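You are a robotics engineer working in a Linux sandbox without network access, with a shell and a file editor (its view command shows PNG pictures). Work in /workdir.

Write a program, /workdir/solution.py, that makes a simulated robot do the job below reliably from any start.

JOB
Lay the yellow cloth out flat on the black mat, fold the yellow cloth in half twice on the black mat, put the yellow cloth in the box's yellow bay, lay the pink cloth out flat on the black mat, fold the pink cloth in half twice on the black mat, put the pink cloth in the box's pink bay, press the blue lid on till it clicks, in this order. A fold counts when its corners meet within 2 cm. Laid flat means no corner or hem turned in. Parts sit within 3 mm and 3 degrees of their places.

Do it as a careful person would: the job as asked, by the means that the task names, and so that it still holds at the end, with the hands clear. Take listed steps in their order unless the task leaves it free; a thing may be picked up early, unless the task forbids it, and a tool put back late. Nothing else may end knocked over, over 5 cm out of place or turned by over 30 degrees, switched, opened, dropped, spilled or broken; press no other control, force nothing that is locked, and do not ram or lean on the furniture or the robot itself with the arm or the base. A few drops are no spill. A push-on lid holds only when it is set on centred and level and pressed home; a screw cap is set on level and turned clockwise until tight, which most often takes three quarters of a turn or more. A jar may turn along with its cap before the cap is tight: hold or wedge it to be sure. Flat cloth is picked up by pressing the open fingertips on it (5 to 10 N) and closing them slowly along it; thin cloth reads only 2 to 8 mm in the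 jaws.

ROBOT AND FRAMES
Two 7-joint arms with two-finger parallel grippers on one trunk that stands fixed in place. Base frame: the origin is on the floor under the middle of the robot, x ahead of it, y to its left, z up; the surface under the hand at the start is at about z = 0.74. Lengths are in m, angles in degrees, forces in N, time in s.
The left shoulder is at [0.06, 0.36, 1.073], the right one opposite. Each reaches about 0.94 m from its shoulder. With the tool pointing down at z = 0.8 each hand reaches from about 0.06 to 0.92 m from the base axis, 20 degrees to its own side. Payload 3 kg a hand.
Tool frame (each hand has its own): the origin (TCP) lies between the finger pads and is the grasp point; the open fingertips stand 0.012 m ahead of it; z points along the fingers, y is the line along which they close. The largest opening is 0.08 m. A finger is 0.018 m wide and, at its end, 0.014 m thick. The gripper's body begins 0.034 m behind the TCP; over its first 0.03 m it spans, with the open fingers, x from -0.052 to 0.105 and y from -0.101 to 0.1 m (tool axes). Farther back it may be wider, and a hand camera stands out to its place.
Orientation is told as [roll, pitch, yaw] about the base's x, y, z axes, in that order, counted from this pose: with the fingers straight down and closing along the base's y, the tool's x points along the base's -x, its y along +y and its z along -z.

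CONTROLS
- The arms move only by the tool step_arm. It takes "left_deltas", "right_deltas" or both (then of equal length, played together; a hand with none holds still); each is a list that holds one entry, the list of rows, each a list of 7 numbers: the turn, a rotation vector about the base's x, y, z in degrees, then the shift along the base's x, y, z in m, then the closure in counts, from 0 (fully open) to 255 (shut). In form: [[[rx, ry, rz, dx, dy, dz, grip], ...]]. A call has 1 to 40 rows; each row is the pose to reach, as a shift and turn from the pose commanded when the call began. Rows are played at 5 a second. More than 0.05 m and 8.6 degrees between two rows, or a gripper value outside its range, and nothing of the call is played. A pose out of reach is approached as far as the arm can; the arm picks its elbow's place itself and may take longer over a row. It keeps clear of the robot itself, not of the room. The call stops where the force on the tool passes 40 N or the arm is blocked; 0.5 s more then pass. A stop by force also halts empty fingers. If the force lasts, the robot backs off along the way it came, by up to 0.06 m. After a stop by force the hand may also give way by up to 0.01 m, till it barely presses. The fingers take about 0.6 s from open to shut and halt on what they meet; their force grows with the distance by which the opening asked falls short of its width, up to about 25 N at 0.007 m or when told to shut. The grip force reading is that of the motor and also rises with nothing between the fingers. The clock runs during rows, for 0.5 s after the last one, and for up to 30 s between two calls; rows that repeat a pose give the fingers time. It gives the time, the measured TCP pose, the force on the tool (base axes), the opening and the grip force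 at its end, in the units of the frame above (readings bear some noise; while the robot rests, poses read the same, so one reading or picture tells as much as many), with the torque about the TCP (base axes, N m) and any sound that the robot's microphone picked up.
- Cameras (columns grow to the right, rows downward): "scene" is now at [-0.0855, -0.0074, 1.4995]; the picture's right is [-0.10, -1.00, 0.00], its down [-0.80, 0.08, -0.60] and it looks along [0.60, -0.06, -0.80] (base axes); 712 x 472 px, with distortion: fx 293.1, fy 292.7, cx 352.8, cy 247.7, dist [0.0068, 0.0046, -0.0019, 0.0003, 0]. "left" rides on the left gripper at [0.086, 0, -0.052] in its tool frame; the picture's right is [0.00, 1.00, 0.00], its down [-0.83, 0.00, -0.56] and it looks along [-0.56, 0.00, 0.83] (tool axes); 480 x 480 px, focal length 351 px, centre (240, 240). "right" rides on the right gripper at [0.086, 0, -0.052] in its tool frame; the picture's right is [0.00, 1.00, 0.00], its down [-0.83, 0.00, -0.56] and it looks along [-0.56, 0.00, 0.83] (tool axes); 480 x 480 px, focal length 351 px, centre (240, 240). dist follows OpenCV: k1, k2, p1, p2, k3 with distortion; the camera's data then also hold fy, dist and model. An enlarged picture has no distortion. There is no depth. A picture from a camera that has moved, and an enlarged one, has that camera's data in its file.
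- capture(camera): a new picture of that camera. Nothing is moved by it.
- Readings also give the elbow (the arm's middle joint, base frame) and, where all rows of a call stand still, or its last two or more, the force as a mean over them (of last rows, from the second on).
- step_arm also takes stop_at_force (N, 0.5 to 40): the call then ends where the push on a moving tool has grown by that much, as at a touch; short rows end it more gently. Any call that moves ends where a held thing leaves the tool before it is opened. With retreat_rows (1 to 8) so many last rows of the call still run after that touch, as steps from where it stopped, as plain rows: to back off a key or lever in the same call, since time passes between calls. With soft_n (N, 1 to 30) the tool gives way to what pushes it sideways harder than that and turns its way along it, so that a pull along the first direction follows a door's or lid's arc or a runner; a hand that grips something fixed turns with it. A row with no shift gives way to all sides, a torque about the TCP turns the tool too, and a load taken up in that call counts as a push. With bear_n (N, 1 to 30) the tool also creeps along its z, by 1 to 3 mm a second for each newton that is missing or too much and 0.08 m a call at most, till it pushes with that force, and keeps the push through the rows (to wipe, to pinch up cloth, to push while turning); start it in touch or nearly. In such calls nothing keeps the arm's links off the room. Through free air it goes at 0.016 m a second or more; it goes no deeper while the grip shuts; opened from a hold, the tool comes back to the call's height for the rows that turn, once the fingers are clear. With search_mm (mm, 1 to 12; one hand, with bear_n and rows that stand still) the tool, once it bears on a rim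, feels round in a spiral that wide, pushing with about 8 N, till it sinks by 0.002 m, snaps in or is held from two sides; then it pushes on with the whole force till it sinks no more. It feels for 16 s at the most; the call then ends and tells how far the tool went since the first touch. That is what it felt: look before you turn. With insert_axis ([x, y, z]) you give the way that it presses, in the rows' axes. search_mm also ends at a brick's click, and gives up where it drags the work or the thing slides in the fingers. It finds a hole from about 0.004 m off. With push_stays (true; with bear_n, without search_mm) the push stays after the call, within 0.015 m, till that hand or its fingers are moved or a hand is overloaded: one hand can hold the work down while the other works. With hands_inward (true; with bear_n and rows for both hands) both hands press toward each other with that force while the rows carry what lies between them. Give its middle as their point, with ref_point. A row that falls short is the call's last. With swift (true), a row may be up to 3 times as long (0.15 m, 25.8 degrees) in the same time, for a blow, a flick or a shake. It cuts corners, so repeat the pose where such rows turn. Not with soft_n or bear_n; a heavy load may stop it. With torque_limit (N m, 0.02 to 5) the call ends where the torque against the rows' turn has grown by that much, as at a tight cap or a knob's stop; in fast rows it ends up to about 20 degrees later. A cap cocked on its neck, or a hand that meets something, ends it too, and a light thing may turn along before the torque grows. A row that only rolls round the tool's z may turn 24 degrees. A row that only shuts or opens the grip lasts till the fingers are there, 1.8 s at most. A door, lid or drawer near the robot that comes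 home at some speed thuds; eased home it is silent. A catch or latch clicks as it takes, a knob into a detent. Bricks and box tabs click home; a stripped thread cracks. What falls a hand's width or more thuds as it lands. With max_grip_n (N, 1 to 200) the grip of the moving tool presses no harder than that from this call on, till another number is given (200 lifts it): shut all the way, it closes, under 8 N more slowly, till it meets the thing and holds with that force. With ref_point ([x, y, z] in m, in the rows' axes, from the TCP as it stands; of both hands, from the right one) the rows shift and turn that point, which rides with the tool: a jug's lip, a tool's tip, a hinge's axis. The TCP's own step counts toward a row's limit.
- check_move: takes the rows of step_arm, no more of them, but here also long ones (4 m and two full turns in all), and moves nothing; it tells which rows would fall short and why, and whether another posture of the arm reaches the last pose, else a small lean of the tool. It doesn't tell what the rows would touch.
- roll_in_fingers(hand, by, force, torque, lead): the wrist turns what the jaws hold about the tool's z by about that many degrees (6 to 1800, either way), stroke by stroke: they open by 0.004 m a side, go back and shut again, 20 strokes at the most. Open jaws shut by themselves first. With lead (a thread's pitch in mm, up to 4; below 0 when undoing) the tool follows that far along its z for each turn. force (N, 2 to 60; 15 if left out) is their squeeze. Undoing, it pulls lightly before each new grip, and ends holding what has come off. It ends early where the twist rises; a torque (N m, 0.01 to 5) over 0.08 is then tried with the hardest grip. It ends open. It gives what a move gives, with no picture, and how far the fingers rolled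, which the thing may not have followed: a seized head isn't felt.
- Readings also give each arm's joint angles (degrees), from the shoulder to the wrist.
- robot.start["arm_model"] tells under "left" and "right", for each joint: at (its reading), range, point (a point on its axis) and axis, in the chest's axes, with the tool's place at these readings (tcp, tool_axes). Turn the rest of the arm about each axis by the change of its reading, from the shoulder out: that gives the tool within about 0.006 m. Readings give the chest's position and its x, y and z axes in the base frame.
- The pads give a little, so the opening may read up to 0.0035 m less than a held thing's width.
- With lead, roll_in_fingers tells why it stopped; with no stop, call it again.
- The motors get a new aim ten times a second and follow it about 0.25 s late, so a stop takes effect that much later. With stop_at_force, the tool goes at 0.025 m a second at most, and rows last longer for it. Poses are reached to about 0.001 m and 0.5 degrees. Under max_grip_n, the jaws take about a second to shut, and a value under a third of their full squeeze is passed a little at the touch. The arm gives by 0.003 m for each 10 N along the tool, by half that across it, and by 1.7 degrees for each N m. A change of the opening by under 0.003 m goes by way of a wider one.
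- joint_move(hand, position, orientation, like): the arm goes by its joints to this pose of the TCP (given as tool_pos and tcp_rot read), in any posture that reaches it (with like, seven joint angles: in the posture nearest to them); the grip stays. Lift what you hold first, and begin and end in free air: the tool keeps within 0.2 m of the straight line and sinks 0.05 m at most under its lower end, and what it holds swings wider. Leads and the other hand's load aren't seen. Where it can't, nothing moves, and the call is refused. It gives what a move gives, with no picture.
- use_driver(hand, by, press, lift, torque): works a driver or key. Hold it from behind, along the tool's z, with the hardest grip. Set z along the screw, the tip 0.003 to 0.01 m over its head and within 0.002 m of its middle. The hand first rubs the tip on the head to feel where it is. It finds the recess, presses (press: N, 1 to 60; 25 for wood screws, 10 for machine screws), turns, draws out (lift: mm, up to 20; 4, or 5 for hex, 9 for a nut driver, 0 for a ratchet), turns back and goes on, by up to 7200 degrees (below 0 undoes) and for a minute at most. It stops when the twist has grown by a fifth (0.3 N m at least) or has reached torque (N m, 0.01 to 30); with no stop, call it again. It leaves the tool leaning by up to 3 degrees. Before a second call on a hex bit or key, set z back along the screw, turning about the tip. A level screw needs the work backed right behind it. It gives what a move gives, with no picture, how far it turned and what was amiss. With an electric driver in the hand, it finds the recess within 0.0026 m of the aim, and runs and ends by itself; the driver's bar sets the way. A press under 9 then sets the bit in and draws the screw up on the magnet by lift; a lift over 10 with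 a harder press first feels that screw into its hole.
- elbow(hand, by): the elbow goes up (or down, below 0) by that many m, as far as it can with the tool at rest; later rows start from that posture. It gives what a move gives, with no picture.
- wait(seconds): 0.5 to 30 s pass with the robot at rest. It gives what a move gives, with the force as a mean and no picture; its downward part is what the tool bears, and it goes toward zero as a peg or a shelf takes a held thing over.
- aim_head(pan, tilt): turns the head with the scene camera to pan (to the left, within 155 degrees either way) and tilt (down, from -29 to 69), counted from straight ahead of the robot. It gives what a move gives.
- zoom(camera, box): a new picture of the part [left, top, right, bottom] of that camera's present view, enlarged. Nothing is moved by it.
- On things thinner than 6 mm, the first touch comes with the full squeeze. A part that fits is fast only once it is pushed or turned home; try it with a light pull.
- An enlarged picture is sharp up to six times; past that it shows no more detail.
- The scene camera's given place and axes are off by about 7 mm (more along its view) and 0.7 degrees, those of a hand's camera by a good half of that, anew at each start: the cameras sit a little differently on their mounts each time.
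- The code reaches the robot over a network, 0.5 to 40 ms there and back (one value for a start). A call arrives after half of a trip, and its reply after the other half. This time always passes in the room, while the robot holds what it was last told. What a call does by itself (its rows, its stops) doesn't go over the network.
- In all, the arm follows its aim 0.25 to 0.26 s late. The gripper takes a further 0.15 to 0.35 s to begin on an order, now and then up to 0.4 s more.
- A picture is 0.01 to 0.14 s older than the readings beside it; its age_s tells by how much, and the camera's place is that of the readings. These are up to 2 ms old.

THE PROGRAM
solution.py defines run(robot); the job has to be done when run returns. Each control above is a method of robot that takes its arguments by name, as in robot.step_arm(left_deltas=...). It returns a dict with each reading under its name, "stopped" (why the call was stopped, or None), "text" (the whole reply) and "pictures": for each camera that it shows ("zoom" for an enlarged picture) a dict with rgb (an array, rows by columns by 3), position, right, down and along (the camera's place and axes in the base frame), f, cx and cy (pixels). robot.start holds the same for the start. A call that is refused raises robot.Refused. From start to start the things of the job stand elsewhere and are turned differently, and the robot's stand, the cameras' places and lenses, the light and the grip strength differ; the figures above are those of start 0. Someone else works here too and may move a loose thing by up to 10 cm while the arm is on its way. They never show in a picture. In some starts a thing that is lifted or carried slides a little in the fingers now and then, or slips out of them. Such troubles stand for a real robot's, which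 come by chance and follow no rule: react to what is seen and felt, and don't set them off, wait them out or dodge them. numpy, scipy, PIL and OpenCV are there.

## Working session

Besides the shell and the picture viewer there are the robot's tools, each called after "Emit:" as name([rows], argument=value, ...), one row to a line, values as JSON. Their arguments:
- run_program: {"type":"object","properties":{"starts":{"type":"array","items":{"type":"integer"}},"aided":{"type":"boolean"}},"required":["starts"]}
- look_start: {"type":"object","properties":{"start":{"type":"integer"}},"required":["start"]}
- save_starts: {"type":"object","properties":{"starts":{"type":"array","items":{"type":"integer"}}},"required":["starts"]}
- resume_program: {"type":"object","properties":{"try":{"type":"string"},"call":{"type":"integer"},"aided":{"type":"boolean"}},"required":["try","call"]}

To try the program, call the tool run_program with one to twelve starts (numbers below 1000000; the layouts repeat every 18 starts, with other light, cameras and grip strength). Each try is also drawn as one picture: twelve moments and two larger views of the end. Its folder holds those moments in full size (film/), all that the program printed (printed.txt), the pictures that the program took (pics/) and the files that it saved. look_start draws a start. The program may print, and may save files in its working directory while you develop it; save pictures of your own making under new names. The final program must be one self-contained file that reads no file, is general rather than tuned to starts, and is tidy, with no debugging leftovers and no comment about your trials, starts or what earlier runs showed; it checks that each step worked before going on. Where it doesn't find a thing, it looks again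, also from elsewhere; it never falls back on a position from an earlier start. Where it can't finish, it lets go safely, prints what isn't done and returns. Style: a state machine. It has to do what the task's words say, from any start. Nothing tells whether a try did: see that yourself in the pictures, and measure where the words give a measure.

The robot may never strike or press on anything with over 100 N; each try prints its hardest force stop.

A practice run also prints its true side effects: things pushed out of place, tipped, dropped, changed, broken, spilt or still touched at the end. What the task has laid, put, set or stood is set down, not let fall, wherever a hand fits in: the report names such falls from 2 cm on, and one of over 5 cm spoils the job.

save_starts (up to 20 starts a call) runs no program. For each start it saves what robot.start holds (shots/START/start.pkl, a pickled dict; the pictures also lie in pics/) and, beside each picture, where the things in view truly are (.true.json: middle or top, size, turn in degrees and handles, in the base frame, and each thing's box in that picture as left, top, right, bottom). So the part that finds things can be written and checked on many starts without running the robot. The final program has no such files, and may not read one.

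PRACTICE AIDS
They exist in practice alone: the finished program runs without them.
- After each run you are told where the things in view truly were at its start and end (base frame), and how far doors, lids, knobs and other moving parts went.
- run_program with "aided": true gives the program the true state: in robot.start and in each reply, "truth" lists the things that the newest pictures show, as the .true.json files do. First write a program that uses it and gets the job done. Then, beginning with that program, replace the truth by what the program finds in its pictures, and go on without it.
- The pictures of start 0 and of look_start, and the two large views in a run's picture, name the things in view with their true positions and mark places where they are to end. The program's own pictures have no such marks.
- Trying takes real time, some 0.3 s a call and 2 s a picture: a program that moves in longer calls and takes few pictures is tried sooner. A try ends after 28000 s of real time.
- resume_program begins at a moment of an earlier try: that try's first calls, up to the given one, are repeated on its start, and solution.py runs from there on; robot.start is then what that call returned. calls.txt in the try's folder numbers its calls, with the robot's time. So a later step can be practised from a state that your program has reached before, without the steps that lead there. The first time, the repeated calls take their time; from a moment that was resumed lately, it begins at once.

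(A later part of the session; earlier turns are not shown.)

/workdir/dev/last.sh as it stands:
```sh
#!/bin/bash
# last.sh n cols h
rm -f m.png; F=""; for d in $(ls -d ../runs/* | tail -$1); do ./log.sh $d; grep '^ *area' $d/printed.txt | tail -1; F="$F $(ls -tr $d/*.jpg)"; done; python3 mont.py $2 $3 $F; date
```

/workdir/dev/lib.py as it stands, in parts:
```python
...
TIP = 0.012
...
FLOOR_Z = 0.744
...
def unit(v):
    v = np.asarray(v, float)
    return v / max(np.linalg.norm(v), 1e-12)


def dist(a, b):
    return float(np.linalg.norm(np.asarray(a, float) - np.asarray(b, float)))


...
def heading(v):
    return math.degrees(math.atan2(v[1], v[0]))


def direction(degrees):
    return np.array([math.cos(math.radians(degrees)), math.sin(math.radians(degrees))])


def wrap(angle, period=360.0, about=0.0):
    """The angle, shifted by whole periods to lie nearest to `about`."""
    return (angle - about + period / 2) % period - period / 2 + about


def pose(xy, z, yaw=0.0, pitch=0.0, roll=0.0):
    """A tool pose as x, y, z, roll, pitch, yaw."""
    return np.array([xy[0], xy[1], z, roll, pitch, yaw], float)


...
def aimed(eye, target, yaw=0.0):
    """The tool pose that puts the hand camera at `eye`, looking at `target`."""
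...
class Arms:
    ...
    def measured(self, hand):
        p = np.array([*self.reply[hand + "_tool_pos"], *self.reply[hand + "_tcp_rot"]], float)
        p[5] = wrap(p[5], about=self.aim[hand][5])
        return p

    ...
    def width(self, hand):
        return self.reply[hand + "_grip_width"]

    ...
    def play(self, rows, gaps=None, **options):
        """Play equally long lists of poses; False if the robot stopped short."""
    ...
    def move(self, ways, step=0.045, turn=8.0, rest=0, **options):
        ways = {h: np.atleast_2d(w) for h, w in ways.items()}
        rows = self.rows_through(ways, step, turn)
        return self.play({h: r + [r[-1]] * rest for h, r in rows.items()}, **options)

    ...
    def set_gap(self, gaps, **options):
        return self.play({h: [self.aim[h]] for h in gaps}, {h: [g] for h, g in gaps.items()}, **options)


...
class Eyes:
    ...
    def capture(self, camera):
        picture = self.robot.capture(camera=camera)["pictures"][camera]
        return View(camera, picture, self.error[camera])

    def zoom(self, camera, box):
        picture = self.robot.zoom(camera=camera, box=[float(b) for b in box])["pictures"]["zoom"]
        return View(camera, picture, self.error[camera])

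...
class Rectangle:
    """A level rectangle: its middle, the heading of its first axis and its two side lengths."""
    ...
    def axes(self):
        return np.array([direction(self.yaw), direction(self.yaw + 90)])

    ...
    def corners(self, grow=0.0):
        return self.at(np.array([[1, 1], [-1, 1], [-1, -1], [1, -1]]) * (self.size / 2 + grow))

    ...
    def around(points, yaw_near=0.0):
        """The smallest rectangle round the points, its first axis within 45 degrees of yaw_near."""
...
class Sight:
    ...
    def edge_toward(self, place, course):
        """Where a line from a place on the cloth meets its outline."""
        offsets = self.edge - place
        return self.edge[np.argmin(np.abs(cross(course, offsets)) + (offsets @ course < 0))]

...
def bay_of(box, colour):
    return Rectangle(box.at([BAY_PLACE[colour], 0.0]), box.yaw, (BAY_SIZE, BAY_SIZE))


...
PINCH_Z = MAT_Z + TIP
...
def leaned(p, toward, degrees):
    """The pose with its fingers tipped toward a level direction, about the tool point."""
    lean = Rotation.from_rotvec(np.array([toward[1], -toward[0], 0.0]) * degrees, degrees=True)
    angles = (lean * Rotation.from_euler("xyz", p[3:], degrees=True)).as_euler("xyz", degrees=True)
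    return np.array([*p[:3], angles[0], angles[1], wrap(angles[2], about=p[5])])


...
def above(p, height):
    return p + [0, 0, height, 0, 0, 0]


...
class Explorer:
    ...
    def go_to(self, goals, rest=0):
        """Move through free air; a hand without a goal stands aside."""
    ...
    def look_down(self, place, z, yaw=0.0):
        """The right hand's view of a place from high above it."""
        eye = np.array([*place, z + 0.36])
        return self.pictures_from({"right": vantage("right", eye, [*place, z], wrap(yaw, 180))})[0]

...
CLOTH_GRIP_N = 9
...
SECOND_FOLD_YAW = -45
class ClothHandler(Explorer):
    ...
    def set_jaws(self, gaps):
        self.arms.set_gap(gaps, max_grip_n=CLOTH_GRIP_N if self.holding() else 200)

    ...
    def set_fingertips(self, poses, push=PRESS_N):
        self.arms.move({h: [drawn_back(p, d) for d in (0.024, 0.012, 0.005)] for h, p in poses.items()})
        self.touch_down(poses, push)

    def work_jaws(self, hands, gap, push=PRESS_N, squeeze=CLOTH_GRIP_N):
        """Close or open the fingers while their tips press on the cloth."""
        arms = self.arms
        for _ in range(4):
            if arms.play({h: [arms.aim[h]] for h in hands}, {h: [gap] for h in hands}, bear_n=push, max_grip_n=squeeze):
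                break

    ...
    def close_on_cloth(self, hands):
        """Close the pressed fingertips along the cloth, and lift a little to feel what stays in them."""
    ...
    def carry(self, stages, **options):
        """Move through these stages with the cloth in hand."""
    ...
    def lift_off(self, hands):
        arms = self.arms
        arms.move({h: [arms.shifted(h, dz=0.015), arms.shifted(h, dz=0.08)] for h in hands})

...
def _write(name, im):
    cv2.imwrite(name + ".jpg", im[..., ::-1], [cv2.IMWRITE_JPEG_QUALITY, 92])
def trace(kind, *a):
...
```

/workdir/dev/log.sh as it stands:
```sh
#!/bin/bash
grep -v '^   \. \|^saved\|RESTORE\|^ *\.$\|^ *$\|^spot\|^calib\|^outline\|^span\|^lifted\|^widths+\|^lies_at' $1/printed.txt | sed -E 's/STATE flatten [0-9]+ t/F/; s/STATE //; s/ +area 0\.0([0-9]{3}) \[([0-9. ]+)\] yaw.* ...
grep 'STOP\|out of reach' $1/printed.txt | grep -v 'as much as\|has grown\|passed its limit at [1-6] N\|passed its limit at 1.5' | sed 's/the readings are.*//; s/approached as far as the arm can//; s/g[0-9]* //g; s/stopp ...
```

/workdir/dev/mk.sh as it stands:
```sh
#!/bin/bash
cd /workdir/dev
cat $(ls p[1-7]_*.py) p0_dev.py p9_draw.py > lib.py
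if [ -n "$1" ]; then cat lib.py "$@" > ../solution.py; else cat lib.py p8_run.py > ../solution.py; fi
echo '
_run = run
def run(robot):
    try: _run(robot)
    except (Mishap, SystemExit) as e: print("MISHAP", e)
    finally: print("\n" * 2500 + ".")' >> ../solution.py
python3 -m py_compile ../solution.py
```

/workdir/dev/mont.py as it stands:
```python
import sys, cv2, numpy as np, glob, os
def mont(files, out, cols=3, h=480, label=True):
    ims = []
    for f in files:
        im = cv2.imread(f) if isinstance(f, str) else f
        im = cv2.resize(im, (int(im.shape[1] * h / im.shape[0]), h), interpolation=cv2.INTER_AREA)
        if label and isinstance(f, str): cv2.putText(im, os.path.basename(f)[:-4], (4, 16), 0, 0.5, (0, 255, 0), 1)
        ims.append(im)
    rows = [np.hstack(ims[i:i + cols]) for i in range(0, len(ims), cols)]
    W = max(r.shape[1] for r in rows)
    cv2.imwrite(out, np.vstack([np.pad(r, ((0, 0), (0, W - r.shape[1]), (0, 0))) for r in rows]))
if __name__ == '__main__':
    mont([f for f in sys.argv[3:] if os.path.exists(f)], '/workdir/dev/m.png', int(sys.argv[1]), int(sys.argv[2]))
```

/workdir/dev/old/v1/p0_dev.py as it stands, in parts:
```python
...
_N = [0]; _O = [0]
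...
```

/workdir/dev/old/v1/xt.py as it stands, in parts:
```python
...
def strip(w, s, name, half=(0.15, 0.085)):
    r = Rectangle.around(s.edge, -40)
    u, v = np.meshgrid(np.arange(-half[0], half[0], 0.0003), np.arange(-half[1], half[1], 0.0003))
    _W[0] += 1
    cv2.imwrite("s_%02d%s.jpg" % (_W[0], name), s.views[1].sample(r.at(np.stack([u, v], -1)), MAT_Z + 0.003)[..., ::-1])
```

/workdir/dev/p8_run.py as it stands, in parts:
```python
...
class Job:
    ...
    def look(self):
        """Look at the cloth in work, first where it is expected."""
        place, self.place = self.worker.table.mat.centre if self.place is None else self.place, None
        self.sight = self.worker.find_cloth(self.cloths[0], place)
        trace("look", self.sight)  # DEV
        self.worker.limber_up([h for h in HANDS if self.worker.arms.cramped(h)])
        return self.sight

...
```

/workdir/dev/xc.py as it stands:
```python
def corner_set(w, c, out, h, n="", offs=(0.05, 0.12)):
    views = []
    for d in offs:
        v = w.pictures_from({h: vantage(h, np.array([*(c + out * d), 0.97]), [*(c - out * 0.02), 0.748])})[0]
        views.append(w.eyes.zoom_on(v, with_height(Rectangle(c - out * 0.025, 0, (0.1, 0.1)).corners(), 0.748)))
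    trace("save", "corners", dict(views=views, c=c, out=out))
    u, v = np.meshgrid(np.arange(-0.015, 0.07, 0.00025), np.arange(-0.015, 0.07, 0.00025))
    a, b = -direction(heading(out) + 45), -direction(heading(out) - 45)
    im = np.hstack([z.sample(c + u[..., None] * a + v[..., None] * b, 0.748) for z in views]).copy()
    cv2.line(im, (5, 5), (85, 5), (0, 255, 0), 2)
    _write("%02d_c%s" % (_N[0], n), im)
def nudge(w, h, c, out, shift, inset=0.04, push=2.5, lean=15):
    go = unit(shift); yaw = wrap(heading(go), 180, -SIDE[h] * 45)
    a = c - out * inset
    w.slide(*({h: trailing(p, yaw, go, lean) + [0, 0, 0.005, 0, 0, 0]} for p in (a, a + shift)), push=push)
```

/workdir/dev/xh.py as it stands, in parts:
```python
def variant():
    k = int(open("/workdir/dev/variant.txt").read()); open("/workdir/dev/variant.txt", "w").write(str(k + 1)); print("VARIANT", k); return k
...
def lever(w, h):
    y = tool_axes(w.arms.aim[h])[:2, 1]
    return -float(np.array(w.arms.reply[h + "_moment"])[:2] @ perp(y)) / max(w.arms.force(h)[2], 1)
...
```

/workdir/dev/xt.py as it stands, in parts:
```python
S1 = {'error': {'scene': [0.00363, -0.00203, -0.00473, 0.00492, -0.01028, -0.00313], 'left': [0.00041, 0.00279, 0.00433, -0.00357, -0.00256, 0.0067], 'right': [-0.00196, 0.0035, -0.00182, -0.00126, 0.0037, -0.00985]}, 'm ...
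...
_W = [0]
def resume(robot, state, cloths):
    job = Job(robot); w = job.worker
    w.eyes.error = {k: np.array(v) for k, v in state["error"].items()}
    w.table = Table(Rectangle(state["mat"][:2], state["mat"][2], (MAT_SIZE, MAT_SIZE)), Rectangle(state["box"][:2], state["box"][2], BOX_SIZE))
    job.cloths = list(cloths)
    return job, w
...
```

View /workdir/dev/m.png

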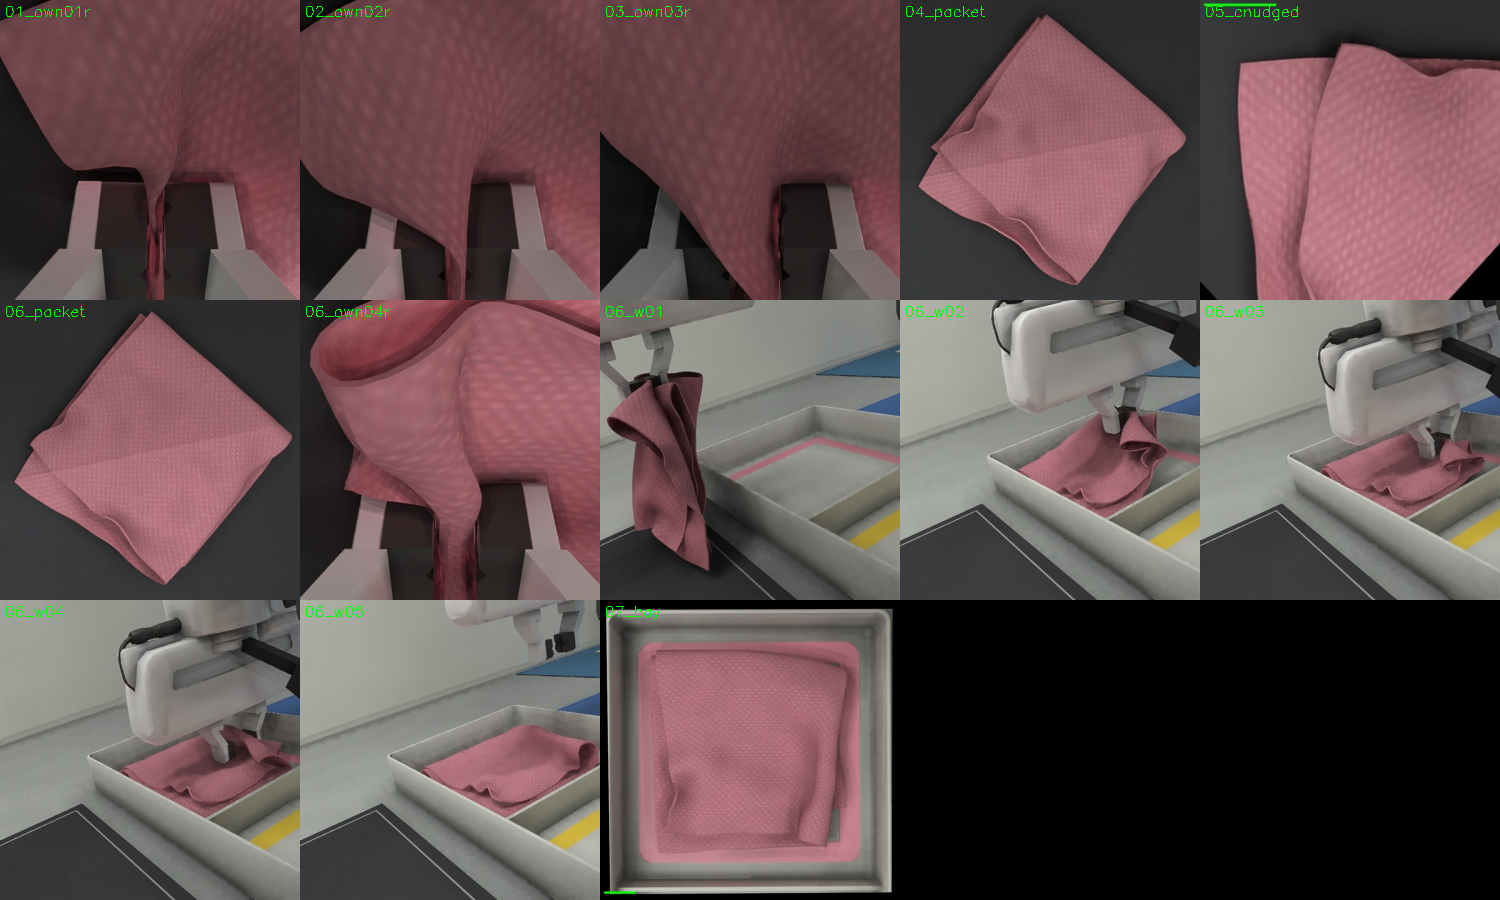

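```bash
cd /workdir/dev; grep -h 'lever' ../runs/08[89]*/printed.txt ../runs/09[012]*/printed.txt | sed -E 's/   \. t=.*//' | cut -c1-100; grep -h -B4 scooped ../runs/12[123]*/printed.txt | sed -E 's/L \[.*R \[/R [/; s/e\[[^]]*\]//g' | cut -c1-330 | head -60
```

```text
lever -33 z 0.7562 [-4. -1.  4.] 
lever -32 z 0.7559 [-4. -2.  8.] 
lever 1 z 0.7556 [-1. -2.  7.] 
lever -25 z 0.7574 [-3. -2.  7.] 
lever -30 z 0.7561 [-2. -2.  5.] 
lever -27 z 0.7561 [-3. -1.  5.] 
lever -35 z 0.7560 [-4. -4.  5.] 
lever -26 z 0.7560 [-4. -2.  4.] 
   . t=301.6 r10 R [0.628, 0.002, 0.76] [3, 0, 50] F[0, 0, 0] w0.0368 g0   
   . t=302.7 r11 R [0.628, 0.002, 0.756] [3, 0, 50] F[-4, -2, 7] w0.0367 g0  {'bear_n': 6} 
   . t=305.5 r16 R [0.618, 0.01, 0.756] [4, 0, 50] F[-2, 2, 6] w0.0119 g1  {'bear_n': 6, 'max_grip_n': 200} 
   . t=307.2 r19 R [0.619, 0.01, 0.756] [4, 0, 50] F[0, -1, 6] w0.0054 g17  {'bear_n': 6, 'max_grip_n': 18} 
scooped 0.0054
--
   . t=344.4 r69 R [0.513, 0.098, 0.757] [3, 0, 51] F[0, 0, 1] w0.0492 g0   
   . t=345.5 r71 R [0.513, 0.098, 0.756] [3, 0, 50] F[-2, -2, 6] w0.0490 g0  {'bear_n': 6} 
   . t=352.4 r83 R [0.499, 0.11, 0.757] [3, 0, 50] F[2, -2, 6] w0.0122 g3  {'bear_n': 6, 'max_grip_n': 200} 
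   . t=354.3 r87 R [0.499, 0.111, 0.757] [4, 0, 50] F[2, -3, 6] w0.0043 g6  {'bear_n': 6, 'max_grip_n': 18} 
scooped 0.0043
--
   . t=302.7 r11 R [0.629, 0.001, 0.76] [4, 0, 50] F[0, 0, 0] w0.0368 g0   
   . t=303.8 r12 R [0.629, 0.001, 0.756] [3, 0, 50] F[-2, -1, 6] w0.0368 g0  {'bear_n': 6} 
   . t=305.7 r15 R [0.619, 0.01, 0.756] [3, 0, 50] F[3, -2, 7] w0.0110 g0  {'bear_n': 6, 'max_grip_n': 200} 
   . t=306.8 r17 R [0.618, 0.011, 0.756] [4, 0, 50] F[-2, -1, 7] w0.0030 g41  {'bear_n': 6, 'max_grip_n': 18} 
scooped 0.003
--
   . t=320.4 r36 R [0.637, -0.012, 0.758] [3, 0, 49] F[0, 0, -1] w0.0372 g0   
   . t=321.5 r38 R [0.637, -0.011, 0.756] [3, 0, 49] F[-3, -1, 5] w0.0369 g0  {'bear_n': 6} 
   . t=323.6 r41 R [0.628, -0.002, 0.756] [3, 0, 49] F[2, -3, 6] w0.0116 g0  {'bear_n': 6, 'max_grip_n': 200} 
   . t=324.7 r44 R [0.628, -0.002, 0.756] [3, 0, 49] F[3, -2, 6] w0.0030 g40  {'bear_n': 6, 'max_grip_n': 18} 
scooped 0.003
--
   . t=337.4 r61 R [0.647, -0.023, 0.758] [4, 0, 49] F[1, 1, 0] w0.0373 g0   
   . t=338.6 r63 R [0.647, -0.023, 0.756] [3, 0, 49] F[-4, -2, 8] w0.0366 g0  {'bear_n': 6} 
   . t=340.6 r67 R [0.639, -0.014, 0.756] [3, 0, 49] F[1, -2, 6] w0.0118 g2  {'bear_n': 6, 'max_grip_n': 200} 
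   . t=341.8 r69 R [0.638, -0.014, 0.756] [4, 0, 49] F[0, -2, 8] w0.0093 g18  {'bear_n': 6, 'max_grip_n': 18} 
scooped 0.0093
--
   . t=380.4 r120 R [0.539, 0.073, 0.757] [4, 1, 50] F[0, 0, 0] w0.0491 g0   
   . t=381.5 r122 R [0.54, 0.074, 0.757] [3, 0, 50] F[-2, -2, 7] w0.0488 g0  {'bear_n': 6} 
   . t=388.4 r135 R [0.526, 0.086, 0.757] [3, 0, 50] F[3, -2, 5] w0.0116 g0  {'bear_n': 6, 'max_grip_n': 200} 
   . t=389.5 r137 R [0.525, 0.086, 0.757] [4, 0, 50] F[0, -2, 7] w0.0051 g18  {'bear_n': 6, 'max_grip_n': 18} 
scooped 0.0051
--
   . t=303.0 r12 R [0.629, 0.001, 0.76] [4, 0, 50] F[0, 0, 0] w0.0368 g0   
   . t=304.1 r13 R [0.629, 0.002, 0.756] [3, 0, 50] F[0, 0, 5] w0.0368 g0  {'bear_n': 6} 
   . t=306.4 r17 R [0.62, 0.009, 0.756] [3, 0, 50] F[0, 0, 3] w0.0115 g2  {'bear_n': 6, 'max_grip_n': 200} STOP:stopped in row 6 (right hand): the held thing left the tool; the commanded pose is now the measured one
   . t=307.5 r20 R [0.622, 0.01, 0.76] [3, 0, 50] F[1, 0, 13] w0.0035 g30  {'bear_n': 6, 'max_grip_n': 18} 
scooped 0.0035
--
   . t=321.1 r37 R [0.632, -0.009, 0.756] [3, 0, 51] F[-2, -1, 5] w0.0367 g0   
   . t=322.2 r39 R [0.632, -0.009, 0.756] [3, 0, 51] F[-4, -3, 7] w0.0366 g0  {'bear_n': 6} 
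   . t=324.4 r44 R [0.622, -0.001, 0.756] [4, 0, 51] F[2, -1, 4] w0.0111 g0  {'bear_n': 6, 'max_grip_n': 200} 
   . t=326.1 r47 R [0.622, -0.0, 0.756] [3, 0, 51] F[2, -1, 5] w0.0040 g17  {'bear_n': 6, 'max_grip_n': 18} 
scooped 0.004
--
   . t=338.1 r65 R [0.649, -0.021, 0.758] [4, 0, 51] F[0, 0, 0] w0.0372 g0   
   . t=339.1 r67 R [0.649, -0.021, 0.756] [3, 0, 51] F[-3, -2, 8] w0.0372 g0  {'bear_n': 6} 
   . t=341.3 r71 R [0.639, -0.013, 0.756] [4, 0, 52] F[4, -2, 5] w0.0122 g2  {'bear_n': 6, 'max_grip_n': 200} 
   . t=342.4 r73 R [0.638, -0.013, 0.756] [4, 0, 52] F[1, -2, 6] w0.0103 g18  {'bear_n': 6, 'max_grip_n': 18} 
scooped 0.0103
--
   . t=380.6 r132 R [0.468, 0.066, 0.757] [4, 0, -40] F[-2, -1, 7] w0.0409 g1  {'bear_n': 6} 
@ lever -32 [  0.7569   4.4      0.2    -40.3   ]
   . t=383.6 r140 R [0.479, 0.078, 0.757] [5, 0, -40] F[-1, -2, 3] w0.0154 g0  {'bear_n': 6, 'max_grip_n': 200} 
   . t=384.5 r142 R [0.479, 0.079, 0.758] [5, 0, -40] F[-1, -2, 6] w0.0088 g13  {'bear_n': 6, 'max_grip_n': 18} 
scooped 0.0088
```

```bash
cd /workdir/dev; ls old/v*/; for v in v4 v5 v6; do echo == $v; grep -n "def scoop" -A20 old/$v/p5_hands.py | cut -c1-170; done; ls ../runs/106_start1; grep -h -B4 scooped ../runs/106*/printed.txt ../runs/100*/printed.txt| sed -E 's/L \[.*R \[/R [/; s/e\[[^]]*\]//g' | cut -c1-230
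```

```text
old/v1/:
e20.py
e24.py
e25.py
e26.py
e27.py
e28.py
e29.py
p0_dev.py
p1_core.py
p2_cloth.py
p3_box.py
p4_plan.py
p5_hands.py
p9_draw.py
x1.py
x2.py
x3.py
xt.py

old/v5/:
p0_dev.py
p1_core.py
p2_cloth.py
p3_box.py
p4_plan.py
p5_hands.py
p6_judge.py
p8_run.py
p9_draw.py

old/v6/:
p0_dev.py
p1_core.py
p2_cloth.py
p3_box.py
p4_plan.py
p5_hands.py
p6_judge.py
p8_run.py
p9_draw.py

old/v7/:
p0_dev.py
p1_core.py
p2_cloth.py
p3_box.py
p4_plan.py
p5_hands.py
p6_judge.py
p8_run.py
p9_draw.py
== v4
== v5
380:    def scoop(self, point, out, yaw):
381-        """Hold the packet down with one finger while the other sweeps in under its edge."""
382-        arms, gap, push = self.arms, SCOOP_REACH + 0.007, 6
383-        p = leaned(pose(point + out * (0.009 - gap / 2), PINCH_Z + 0.005, yaw), -out, SCOOP_LEAN)
384-        self.set_jaws({"right": gap})
385-        self.go_to({"right": above(p, 0.07)})
386-        self.set_fingertips({"right": p}, push)
387-        start = arms.aim["right"]
388-        for _ in range(3):
389-            gaps = [g for g in np.linspace(gap, 0, 7)[1:] if g < arms.width("right") - 0.002] or [0.0]
390-            rows = [start + [*(-out * (gap - g) / 2), 0, 0, 0, 0] for g in gaps]
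391-            if arms.play({"right": rows}, {"right": gaps}, bear_n=push, max_grip_n=2 * CLOTH_GRIP_N):
392-                break
393-        arms.play({"right": [arms.aim["right"]] * 2})
394-        trace("scooped", arms.width("right")); trace("own", self, "right")  # DEV
395-        if "right" not in self.holding():
396-            raise Mishap("the packet's edge was missed")
397-
398-    def stow(self, sight, colour):
399-        """Draw the packet by the middle of its last fold over the box's wall and into the bay."""
400-        arms = self.arms
== v6
331:    def scoop(self, point, out, reach):
332-        """Hold layered cloth down with one finger while the other sweeps in under its edge; the thickness taken."""
333-        arms, gap, push = self.arms, reach + 0.007, 6
334-        p = leaned(pose(point + out * (gap / 2 - reach), PINCH_Z + 0.002, wrap(heading(out) + 90, 180)), -out, 3.5)
335-        self.set_jaws({"right": gap})
336-        self.go_to({"right": above(p, 0.07)})
337-        self.set_fingertips({"right": p}, push)
338-        self.work_jaws_along("right", 0.012, -out * (gap - 0.008) / 2, push)
339-        self.work_jaws(["right"], 0.0, push, 2 * CLOTH_GRIP_N)
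340-        trace("scooped", arms.width("right")); trace("own", self, "right")  # DEV
341-        return arms.width("right") if "right" in self.holding() else 0.0
342-
343-    def fold_strip(self, sight):
344-        """Carry the strip's end that lies toward the box over to its other end."""
345-        arms, strip = self.arms, Rectangle.around(sight.edge, SECOND_FOLD_YAW)
346-        out = strip.axes[0]
347-        near, far = (sight.edge_toward(strip.centre, sense * out) for sense in (1, -1))
348-        radius, yaw = dist(near, far) / 2 - END_REACH, wrap(heading(out) + 90, 180)
349-
350-        def over(along, height, lean):
351-            return leaned(pose((near + far) / 2 - out * along, PINCH_Z + height, yaw), -out, lean)
01_own01r.jpg
01_sight.pkl
02_own02r.jpg
02_sight.pkl
calls.txt
film
film.png
pics
printed.txt
solution.py
   . t=304.1 r16 R [0.63, 0.001, 0.76] [4, 0, 50] F[0, 1, 0] w0.0368 g0   
   . t=305.2 r18 R [0.629, 0.002, 0.756] [3, 0, 50] F[-4, -2, 5] w0.0366 g0  {'bear_n': 6} 
   . t=307.8 r25 R [0.619, 0.01, 0.756] [4, 0, 50] F[1, 0, 5] w0.0135 g0  {'bear_n': 6} 
   . t=308.9 r29 R [0.619, 0.011, 0.756] [4, 0, 50] F[1, -2, 6] w0.0062 g21  {'bear_n': 6, 'max_grip_n': 18} 
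scooped 0.0062
--
   . t=325.6 r61 R [0.516, 0.092, 0.759] [4, 0, 52] F[0, 1, -1] w0.0487 g0   
   . t=326.7 r64 R [0.516, 0.092, 0.756] [3, 0, 52] F[-1, -1, 5] w0.0487 g0  {'bear_n': 6} 
   . t=334.2 r85 R [0.502, 0.104, 0.757] [3, 0, 52] F[4, -2, 5] w0.0120 g2  {'bear_n': 6} 
   . t=335.3 r89 R [0.502, 0.104, 0.757] [4, 0, 52] F[2, -3, 6] w0.0066 g24  {'bear_n': 6, 'max_grip_n': 18} 
scooped 0.0066
--
   . t=302.1 r14 R [0.629, 0.001, 0.761] [4, 0, 50] F[0, 0, 0] w0.0368 g0   
   . t=303.3 r16 R [0.629, 0.002, 0.756] [3, 0, 50] F[-4, -1, 6] w0.0366 g0  {'bear_n': 6} 
   . t=305.4 r23 R [0.619, 0.01, 0.756] [4, 0, 50] F[2, -2, 5] w0.0109 g0  {'bear_n': 6} 
   . t=306.5 r27 R [0.619, 0.01, 0.756] [4, 0, 50] F[2, -3, 6] w0.0062 g22  {'bear_n': 6, 'max_grip_n': 18} 
scooped 0.0062
--
   . t=324.1 r60 R [0.448, 0.081, 0.759] [4, 0, -38] F[0, 0, 0] w0.0426 g0   
   . t=325.2 r62 R [0.448, 0.081, 0.757] [4, 0, -38] F[0, -2, 6] w0.0431 g0  {'bear_n': 6} 
   . t=327.8 r71 R [0.46, 0.094, 0.757] [5, 0, -38] F[0, -3, 4] w0.0119 g1  {'bear_n': 6} 
   . t=329.6 r80 R [0.46, 0.096, 0.757] [4, 0, -38] F[0, -1, 6] w0.0035 g17  {'bear_n': 6, 'max_grip_n': 18} 
scooped 0.0035grep: old/v4/p5_hands.py: No such file or directory
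```

```bash
cd /workdir/dev; grep -n "def scoop(" -A42 ../runs/106_start1/solution.py | cut -c1-170; rm -f m.png; F=""; for r in 093 094 095 096 097 098 099 100 101 102 103 104 107 108; do f=$(ls -tr ../runs/$r*/*bay*.jpg 2>/dev/null | head -1); [ -n "$f" ] && cp $f /tmp/$r.jpg && F="$F /tmp/$r.jpg"; done; python3 mont.py 7 250 $F
```

```text
1516:    def scoop(self, point, out, reach, lean, clearance):
1517-        """Hold layered cloth down with one finger while the other sweeps in under its edge; the thickness taken."""
1518-        arms, gap, push = self.arms, reach + 0.007, 6
1519-        upright = pose(point + out * (clearance - gap / 2), PINCH_Z + lean / 1800, wrap(heading(out) + 90, 180))
1520-        p = leaned(upright, -out, lean)
1521-        self.set_jaws({"right": gap})
1522-        self.go_to({"right": above(p, 0.07)})
1523-        self.set_fingertips({"right": p}, push)
1524-        start = arms.aim["right"]
1525-        gaps = list(np.linspace(gap, 0.012, round(gap / 0.005)))
1526-        rows = [start + [*(-out * (gap - g) / 2), 0, 0, 0, 0] for g in gaps + [0.008]]
1527-        arms.play({"right": rows}, {"right": gaps[1:] + [0.012] * 2}, bear_n=push)
1528-        self.work_jaws(["right"], 0.0, push, 2 * CLOTH_GRIP_N)
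1529-        trace("scooped", arms.width("right")); trace("own", self, "right")  # DEV
1530-        return arms.width("right") if "right" in self.holding() else 0.0
1531-
1532-    def fold_strip(self, sight):
1533-        """Carry the strip's end that lies toward the box over to its other end."""
1534-        arms, strip = self.arms, Rectangle.around(sight.edge, SECOND_FOLD_YAW)
1535-        out = strip.axes[0]
1536-        near, far = (sight.edge_toward(strip.centre, sense * out) for sense in (1, -1))
1537-        radius, yaw = dist(near, far) / 2 - END_REACH, wrap(heading(out) + 90, 180)
1538-
1539-        def over(along, height, lean):
1540-            return leaned(pose((near + far) / 2 - out * along, PINCH_Z + height, yaw), -out, lean)
1541-
1542-        if self.scoop(near, out, END_REACH, 3.5, 0.007) < BOTH_LAYERS:
1543-            arms.move({"right": arms.shifted("right", *(out * 0.8 * END_REACH), 0.012)})
1544-            self.release(["right"], 0.04)
1545-            raise Mishap("the strip's lower layer was not taken along")
1546-        arc = ((0.012 - radius, 0.022), (-0.4 * radius, 0.045), (0.0, 0.05), (0.6 * radius, 0.04), (radius + OVERSHOOT[0], 0.016))
1547-        self.carry([{"right": over(along, height, 4)} for along, height in arc], step=0.02)
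1548-        arms.set_gap({"right": 0.045})
1549-        arms.move({"right": [over(radius + along, height, 8)
1550-                             for along, height in ((0.035, 0.018), (0.06, 0.022), (0.065, 0.08))]}, step=0.015)
1551-
1552-    # ---- stowing
1553-
1554-    def stow(self, sight, colour):
1555-        """Draw the packet by the middle of its last fold over the box's wall and into the bay."""
1556-        arms = self.arms
1557-        packet = Rectangle.around(sight.edge, SECOND_FOLD_YAW)
1558-        out = packet.axes[0]
```

View /workdir/dev/m.png

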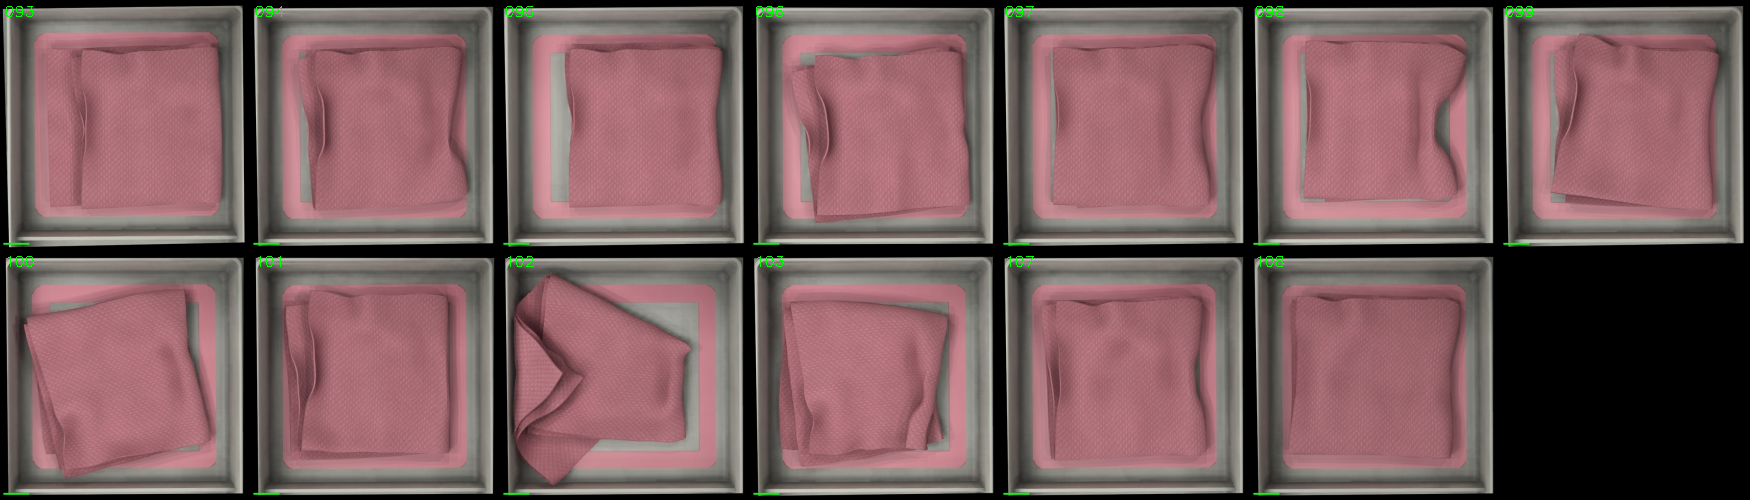

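```bash
cd /workdir/dev; cat >> xs.py <<'E'
def scoop4(w, point, out, reach, stack, push, clear=0.006, shut=0.010, h="right", stride=0.005):
    arms, gap = w.arms, reach + clear; yaw = wrap(heading(out) + 90, 180)
    def at(g, z): return leaned(pose(point + out * (g / 2 - reach), z, yaw), -out, math.degrees(stack / (g + 0.014)))
    w.set_jaws({h: gap}); p = at(gap, PINCH_Z + 0.001); w.go_to({h: above(p, 0.07)}); w.set_fingertips({h: p}, push)
    m = arms.measured(h); print("@ lever %.0f" % (1000 * lever(w, h)), "z %.4f" % m[2], "roll %.1f/%.1f" % (m[3], p[3]), "off %.1f" % (1000 * (m[:2] - p[:2]) @ out))
    gaps = list(np.linspace(gap, shut, round((gap - shut) / stride) + 1))
    arms.play({h: [at(g, m[2]) for g in gaps]}, {h: gaps[1:] + [shut]}, bear_n=push, max_grip_n=200)
    m = arms.measured(h); print("@ lever %.0f" % (1000 * lever(w, h)), "z %.4f" % m[2], "roll %.1f" % m[3], "w", arms.width(h), bool(arms.reply["stopped"]))
    w.work_jaws([h], 0.0, 4, 2 * CLOTH_GRIP_N)
    print("scooped", arms.width(h))
def fold4(job, w, reach, stack, push, side=0.0, over_by=0.002, **kw):
    arms = w.arms; sight = job.look(); strip = Rectangle.around(sight.edge, SECOND_FOLD_YAW); out = strip.axes[0]
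    near, far = (sight.edge_toward(strip.centre + side * strip.axes[1], sense * out) for sense in (1, -1))
    radius, yaw = dist(near, far) / 2 - reach, wrap(heading(out) + 90, 180)
    def over(along, height, lean): return leaned(pose((near + far) / 2 - out * along, PINCH_Z + height, yaw), -out, lean)
    scoop4(w, near, out, reach, stack, push, **kw)
    w.carry([{"right": over(a, z, 4)} for a, z in ((0.012 - radius, 0.022), (-0.4 * radius, 0.045))], step=0.02)
    v = w.eyes.capture("right"); trace("save", "lifted", dict(view=v, near=near, out=out)); _write("%02d_mid" % _N[0], v.rgb); print("mid", arms.width("right"))
    w.carry([{"right": over(a, z, 4)} for a, z in ((0.0, 0.05), (0.6 * radius, 0.04), (radius + over_by, 0.016))], step=0.02)
    arms.set_gap({"right": 0.045})
    arms.move({"right": [over(radius + a, z, 8) for a, z in ((0.035, 0.018), (0.06, 0.022), (0.065, 0.08))]}, step=0.015)
    s = job.look(); trace("shape", "packet", s); return s
E
cat > e57.py <<'E'
VAR = [(0.034, 0.002, 8, 0.0), (0.034, 0.002, 8, 0.008), (0.030, 0.002, 8, 0.0), (0.030, 0.002, 8, 0.008), (0.034, 0.0016, 14, 0.004), (0.030, 0.0016, 14, 0.004)]
def run(robot):
    job, w = resume(robot, S1, ["pink"]); v = VAR[variant()]; print(v)
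    fold4(job, w, *v)
E
echo 0 > variant.txt; ./mk.sh p8_run.py xt.py xh.py xc.py xs.py e57.py
```

```text
(no output)
```

Emit:
resume_program(try="056_start1", call=254)

```text
start 1: the program ran to its end; ended at 316 s after 29 calls; force stops 0; side effects: none; picture: runs/124_start1/film.png
truly, at the start (base frame, m): yellow cloth middle [0.449, 0.402, 0.761]; black mat top [0.545, 0.07, 0.742], turned -90.0 degrees; box's yellow bay top [0.467, -0.205, 0.744], turned -90.0 degrees; pink cloth middle [0.72, 0.404, 0.755]; box's pink bay top [0.642, -0.205, 0.744], turned -90.0 degrees; blue lid middle [0.555, -0.412, 0.757], turned -93.0 degrees; grey wipe box middle [0.555, -0.205, 0.76], turned -90.0 degrees; folded work t-shirt middle [0.575, 0.728, 0.769], turned -89.0 degrees; folded work t-shirt middle [0.571, 0.718, 0.749], turned -91.0 degrees
truly, at the end (base frame, m): yellow cloth middle [0.449, 0.402, 0.761]; black mat top [0.545, 0.07, 0.742], turned -90.0 degrees; box's yellow bay top [0.467, -0.205, 0.744], turned -90.0 degrees; pink cloth middle [0.49, 0.118, 0.749]; box's pink bay top [0.642, -0.205, 0.744], turned -90.0 degrees; blue lid middle [0.555, -0.412, 0.757], turned -93.0 degrees; grey wipe box middle [0.555, -0.205, 0.76], turned -90.0 degrees








































































































































































































































































































































































































































































































































































































































































































































































































































































































































































































































































































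

























































































































































































































































































































































































































































































































































































































































































































































































































































































































































































































































































































































































































































































































































































































































































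.
```

Emit:
resume_program(try="056_start1", call=254)

```text
start 1: the program ran to its end; ended at 317 s after 29 calls; force stops 0; side effects: none; picture: runs/125_start1/film.png
truly, at the start (base frame, m): yellow cloth middle [0.449, 0.402, 0.761]; black mat top [0.545, 0.07, 0.742], turned -90.0 degrees; box's yellow bay top [0.467, -0.205, 0.744], turned -90.0 degrees; pink cloth middle [0.72, 0.404, 0.755]; box's pink bay top [0.642, -0.205, 0.744], turned -90.0 degrees; blue lid middle [0.555, -0.412, 0.757], turned -93.0 degrees; grey wipe box middle [0.555, -0.205, 0.76], turned -90.0 degrees; folded work t-shirt middle [0.575, 0.728, 0.769], turned -89.0 degrees; folded work t-shirt middle [0.571, 0.718, 0.749], turned -91.0 degrees
truly, at the end (base frame, m): yellow cloth middle [0.449, 0.402, 0.761]; black mat top [0.545, 0.07, 0.742], turned -90.0 degrees; box's yellow bay top [0.467, -0.205, 0.744], turned -90.0 degrees; pink cloth middle [0.488, 0.118, 0.748]; box's pink bay top [0.642, -0.205, 0.744], turned -90.0 degrees; blue lid middle [0.555, -0.412, 0.757], turned -93.0 degrees; grey wipe box middle [0.555, -0.205, 0.76], turned -90.0 degrees





























































































































































































































































































































































































































































































































































































































































































































































































































































































































































































































































































































































































































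




































































































































































































































































































































































































































































































































































































































































































































































































































































































































































































































































































































































































































































































































































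.
```

Emit:
resume_program(try="056_start1", call=254)

```text
start 1: the program ran to its end; ended at 318 s after 29 calls; force stops 0; side effects: none; picture: runs/126_start1/film.png
truly, at the start (base frame, m): yellow cloth middle [0.449, 0.402, 0.761]; black mat top [0.545, 0.07, 0.742], turned -90.0 degrees; box's yellow bay top [0.467, -0.205, 0.744], turned -90.0 degrees; pink cloth middle [0.72, 0.404, 0.755]; box's pink bay top [0.642, -0.205, 0.744], turned -90.0 degrees; blue lid middle [0.555, -0.412, 0.757], turned -93.0 degrees; grey wipe box middle [0.555, -0.205, 0.76], turned -90.0 degrees; folded work t-shirt middle [0.575, 0.728, 0.769], turned -89.0 degrees; folded work t-shirt middle [0.571, 0.718, 0.749], turned -91.0 degrees
truly, at the end (base frame, m): yellow cloth middle [0.449, 0.402, 0.761]; black mat top [0.545, 0.07, 0.742], turned -90.0 degrees; box's yellow bay top [0.467, -0.205, 0.744], turned -90.0 degrees; pink cloth middle [0.478, 0.126, 0.749]; box's pink bay top [0.642, -0.205, 0.744], turned -90.0 degrees; blue lid middle [0.555, -0.412, 0.757], turned -93.0 degrees; grey wipe box middle [0.555, -0.205, 0.76], turned -90.0 degrees





























































































































































































































































































































































































































































































































































































































































































































































































































































































































































































































































































































































































































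




































































































































































































































































































































































































































































































































































































































































































































































































































































































































































































































































































































































































































































































































































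.
```

Emit:
resume_program(try="056_start1", call=254)

```text
start 1: the program ran to its end; ended at 316 s after 29 calls; force stops 0; side effects: none; picture: runs/127_start1/film.png
truly, at the start (base frame, m): yellow cloth middle [0.449, 0.402, 0.761]; black mat top [0.545, 0.07, 0.742], turned -90.0 degrees; box's yellow bay top [0.467, -0.205, 0.744], turned -90.0 degrees; pink cloth middle [0.72, 0.404, 0.755]; box's pink bay top [0.642, -0.205, 0.744], turned -90.0 degrees; blue lid middle [0.555, -0.412, 0.757], turned -93.0 degrees; grey wipe box middle [0.555, -0.205, 0.76], turned -90.0 degrees; folded work t-shirt middle [0.575, 0.728, 0.769], turned -89.0 degrees; folded work t-shirt middle [0.571, 0.718, 0.749], turned -91.0 degrees
truly, at the end (base frame, m): yellow cloth middle [0.449, 0.402, 0.761]; black mat top [0.545, 0.07, 0.742], turned -90.0 degrees; box's yellow bay top [0.467, -0.205, 0.744], turned -90.0 degrees; pink cloth middle [0.491, 0.12, 0.75]; box's pink bay top [0.642, -0.205, 0.744], turned -90.0 degrees; blue lid middle [0.555, -0.412, 0.757], turned -93.0 degrees; grey wipe box middle [0.555, -0.205, 0.76], turned -90.0 degrees































































































































































































































































































































































































































































































































































































































































































































































































































































































































































































































































































































































































































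


































































































































































































































































































































































































































































































































































































































































































































































































































































































































































































































































































































































































































































































































































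.
```

```bash
cd /workdir/dev; ./last.sh 4 4 340
```

```text
VARIANT 0;(34, 2, 8, );a319;@ lever -11 z 0.7555 roll 2.0/2.1 off 0.4;@ lever -16 z 0.7559 roll 4.7 w 103 False;scooped 69;mid 32;a162;

   area 0.0162 [0.138  0.1277] yaw -40 fill 0.919 at [0.484 0.12 ]
VARIANT 1;(34, 2, 8, 8);a319;@ lever -18 z 0.7553 roll 2.0/2.1 off 1.1;@ lever 15 z 0.7565 roll 3.7 w 91 True;scooped 44;mid 3;a158;

   . t=305.6 r25 L [0.447, 0.48, 1.083] [0, 0, 0] F[0, 0, 0] w0.0795 e[-0.02, 0.44, 1.38] R [0.625, 0.016, 0.756] [4, 0, 51] F[0, 0, 3] w0.0091 e[0.29, -0.18, 1.22] {'bear_n': 8, 'max_grip_n': 200} STOP: row 7 (right hand): the he
   area 0.0158 [0.1386 0.1273] yaw -40 fill 0.895 at [0.481 0.123]
VARIANT 2;(3, 2, 8, );a319;@ lever -13 z 0.7554 roll 2.2/2.3 off 1.6;@ lever -1 z 0.7560 roll 4.6 w 112 False;scooped 37;mid 29;a163;

   area 0.0163 [0.1506 0.1279] yaw -41 fill 0.846 at [0.465 0.137]
VARIANT 3;(3, 2, 8, 8);a319;@ lever -9 z 0.7554 roll 2.2/2.3 off 0.3;@ lever -0 z 0.7561 roll 4.6 w 11 False;scooped 31;mid 27;a158;

   area 0.0158 [0.1351 0.1272] yaw -42 fill 0.919 at [0.487 0.123]
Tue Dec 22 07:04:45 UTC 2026
```

View /workdir/dev/m.png

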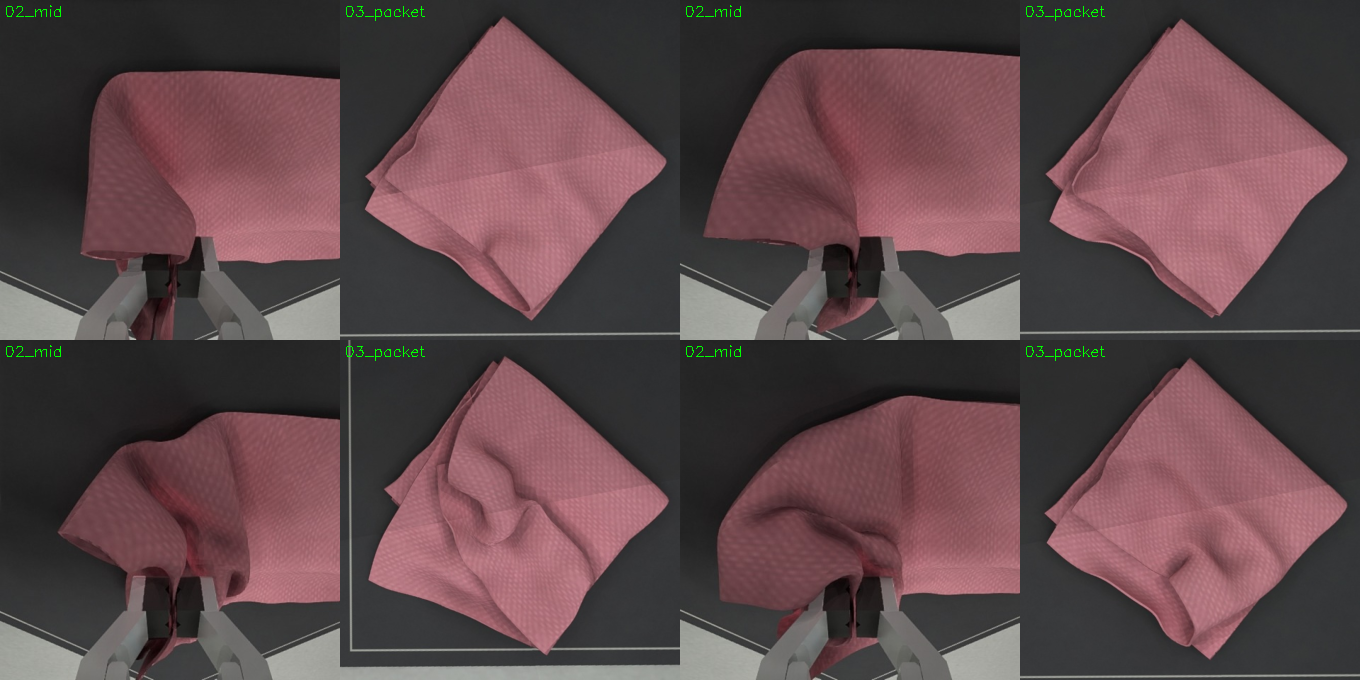

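```bash
cd /workdir/dev; grep -n "saved 06_sight" -B2 -A3 ../runs/122_start1/printed.txt | cut -c1-60; awk '$2>368 && $2<380 {printf "%s:%s:%s ", $1,$2,substr($4,1,1)}' ../runs/122_start1/calls.txt
cat >> xs.py <<'E'
def stow5(w, sight, colour, depth, gap, look=True, hang=0.165, sense=-1):
    arms = w.arms; box = w.table.box
    packet = Rectangle.around(sight.edge, SECOND_FOLD_YAW); tip = packet.corners()[3]; out = unit(tip - packet.centre)
    bay = bay_of(box, colour); course = direction(wrap(box.yaw, 180) - 90 + sense * 45)
    p = pose(tip - out * depth, PINCH_Z, wrap(heading(out), 180, 90))
    w.set_jaws({"right": gap}); w.go_to({"right": above(p, 0.07)}); w.set_fingertips({"right": p}); trace("own", w, "right")
    w.close_on_cloth(["right"]); trace("own", w, "right")
    held = arms.aim["right"]; yaw = held[5] + wrap(heading(course) - heading(out)); end = 0.091 - depth
    def at(along, z): return {"right": pose(bay.centre + course * along, FLOOR_Z + TIP + z, yaw)}
    def pic():
        if look: _W[0] += 1; _write("%02d_w%02d" % (_N[0], _W[0]), w.eyes.zoom("left", [70, 70, 410, 410]).rgb[::-1, ::-1])
    w.carry([{"right": pose(held[:2] - out * 0.02, PINCH_Z + 0.08, held[5])}, {"right": pose(held[:2] - out * 0.05, PINCH_Z + hang + 0.01, held[5])}], step=0.025)
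    w.carry([at(-0.15, hang)], step=0.03, rest=3); print("hang", arms.width("right"))
    if look:
        eye = np.array([*(bay.centre + [-0.29, 0.22]), 0.92]); tgt = [*(bay.centre + [0.02, 0.06]), 0.81]
        arms.move({"left": [pose((0.35, 0.3), 1.05), aimed(eye, tgt, -40)]}, rest=2)
    pic()
    w.carry([at(*p) for p in ((-0.11, 0.135), (-0.05, 0.095))], step=0.025); pic()
    w.carry([at(*p) for p in ((0.0, 0.07), (end - 0.015, 0.045))], step=0.025); pic()
    w.carry([at(*p) for p in ((end, 0.028), (end + 0.002, 0.012))], step=0.025); pic()
    arms.set_gap({"right": 0.03}); pic()
    w.lift_off(["right"]); pic()
E
cat > e58.py <<'E'
VAR = [(0.022, 0.066), (0.022, 0.04), (0.016, 0.054)]
def run(robot):
    job, w = resume(robot, S1, ["pink"]); v = VAR[variant()]; print(v)
    s = job.look(); trace("shape", "packet", s)
    stow5(w, s, "pink", *v); bay = bay_of(w.table.box, "pink")
    view = w.look_down(bay.centre, FLOOR_Z, bay.yaw); trace("inbay", w, view, bay)
E
echo 0 > variant.txt; ./mk.sh p8_run.py xt.py xh.py xc.py xs.py e58.py
```

```text
54-saved 05_corners real 109
55-   . t=372.9 r110 L [0.564, 0.191, 1.033] [-24, 33, 0] F[
56:saved 06_sight real 113
57-   area 0.0163 [0.1308 0.129 ] yaw -40 fill 0.967 at [0.5
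58-   . t=376.2 r116 L [0.564, 0.191, 1.033] [-24, 33, 0] F[
59-   . t=378.3 r117 L [0.446, 0.482, 1.078] [0, 0, 0] F[-1,
333:370.8:s 334:370.8:c 335:370.8:z 336:372.9:s 337:372.9:c 338:373.0:c 339:373.1:z 340:373.1:z 341:373.1:z 342:373.2:z 343:373.3:z 344:376.2:s 345:378.3:s 
```

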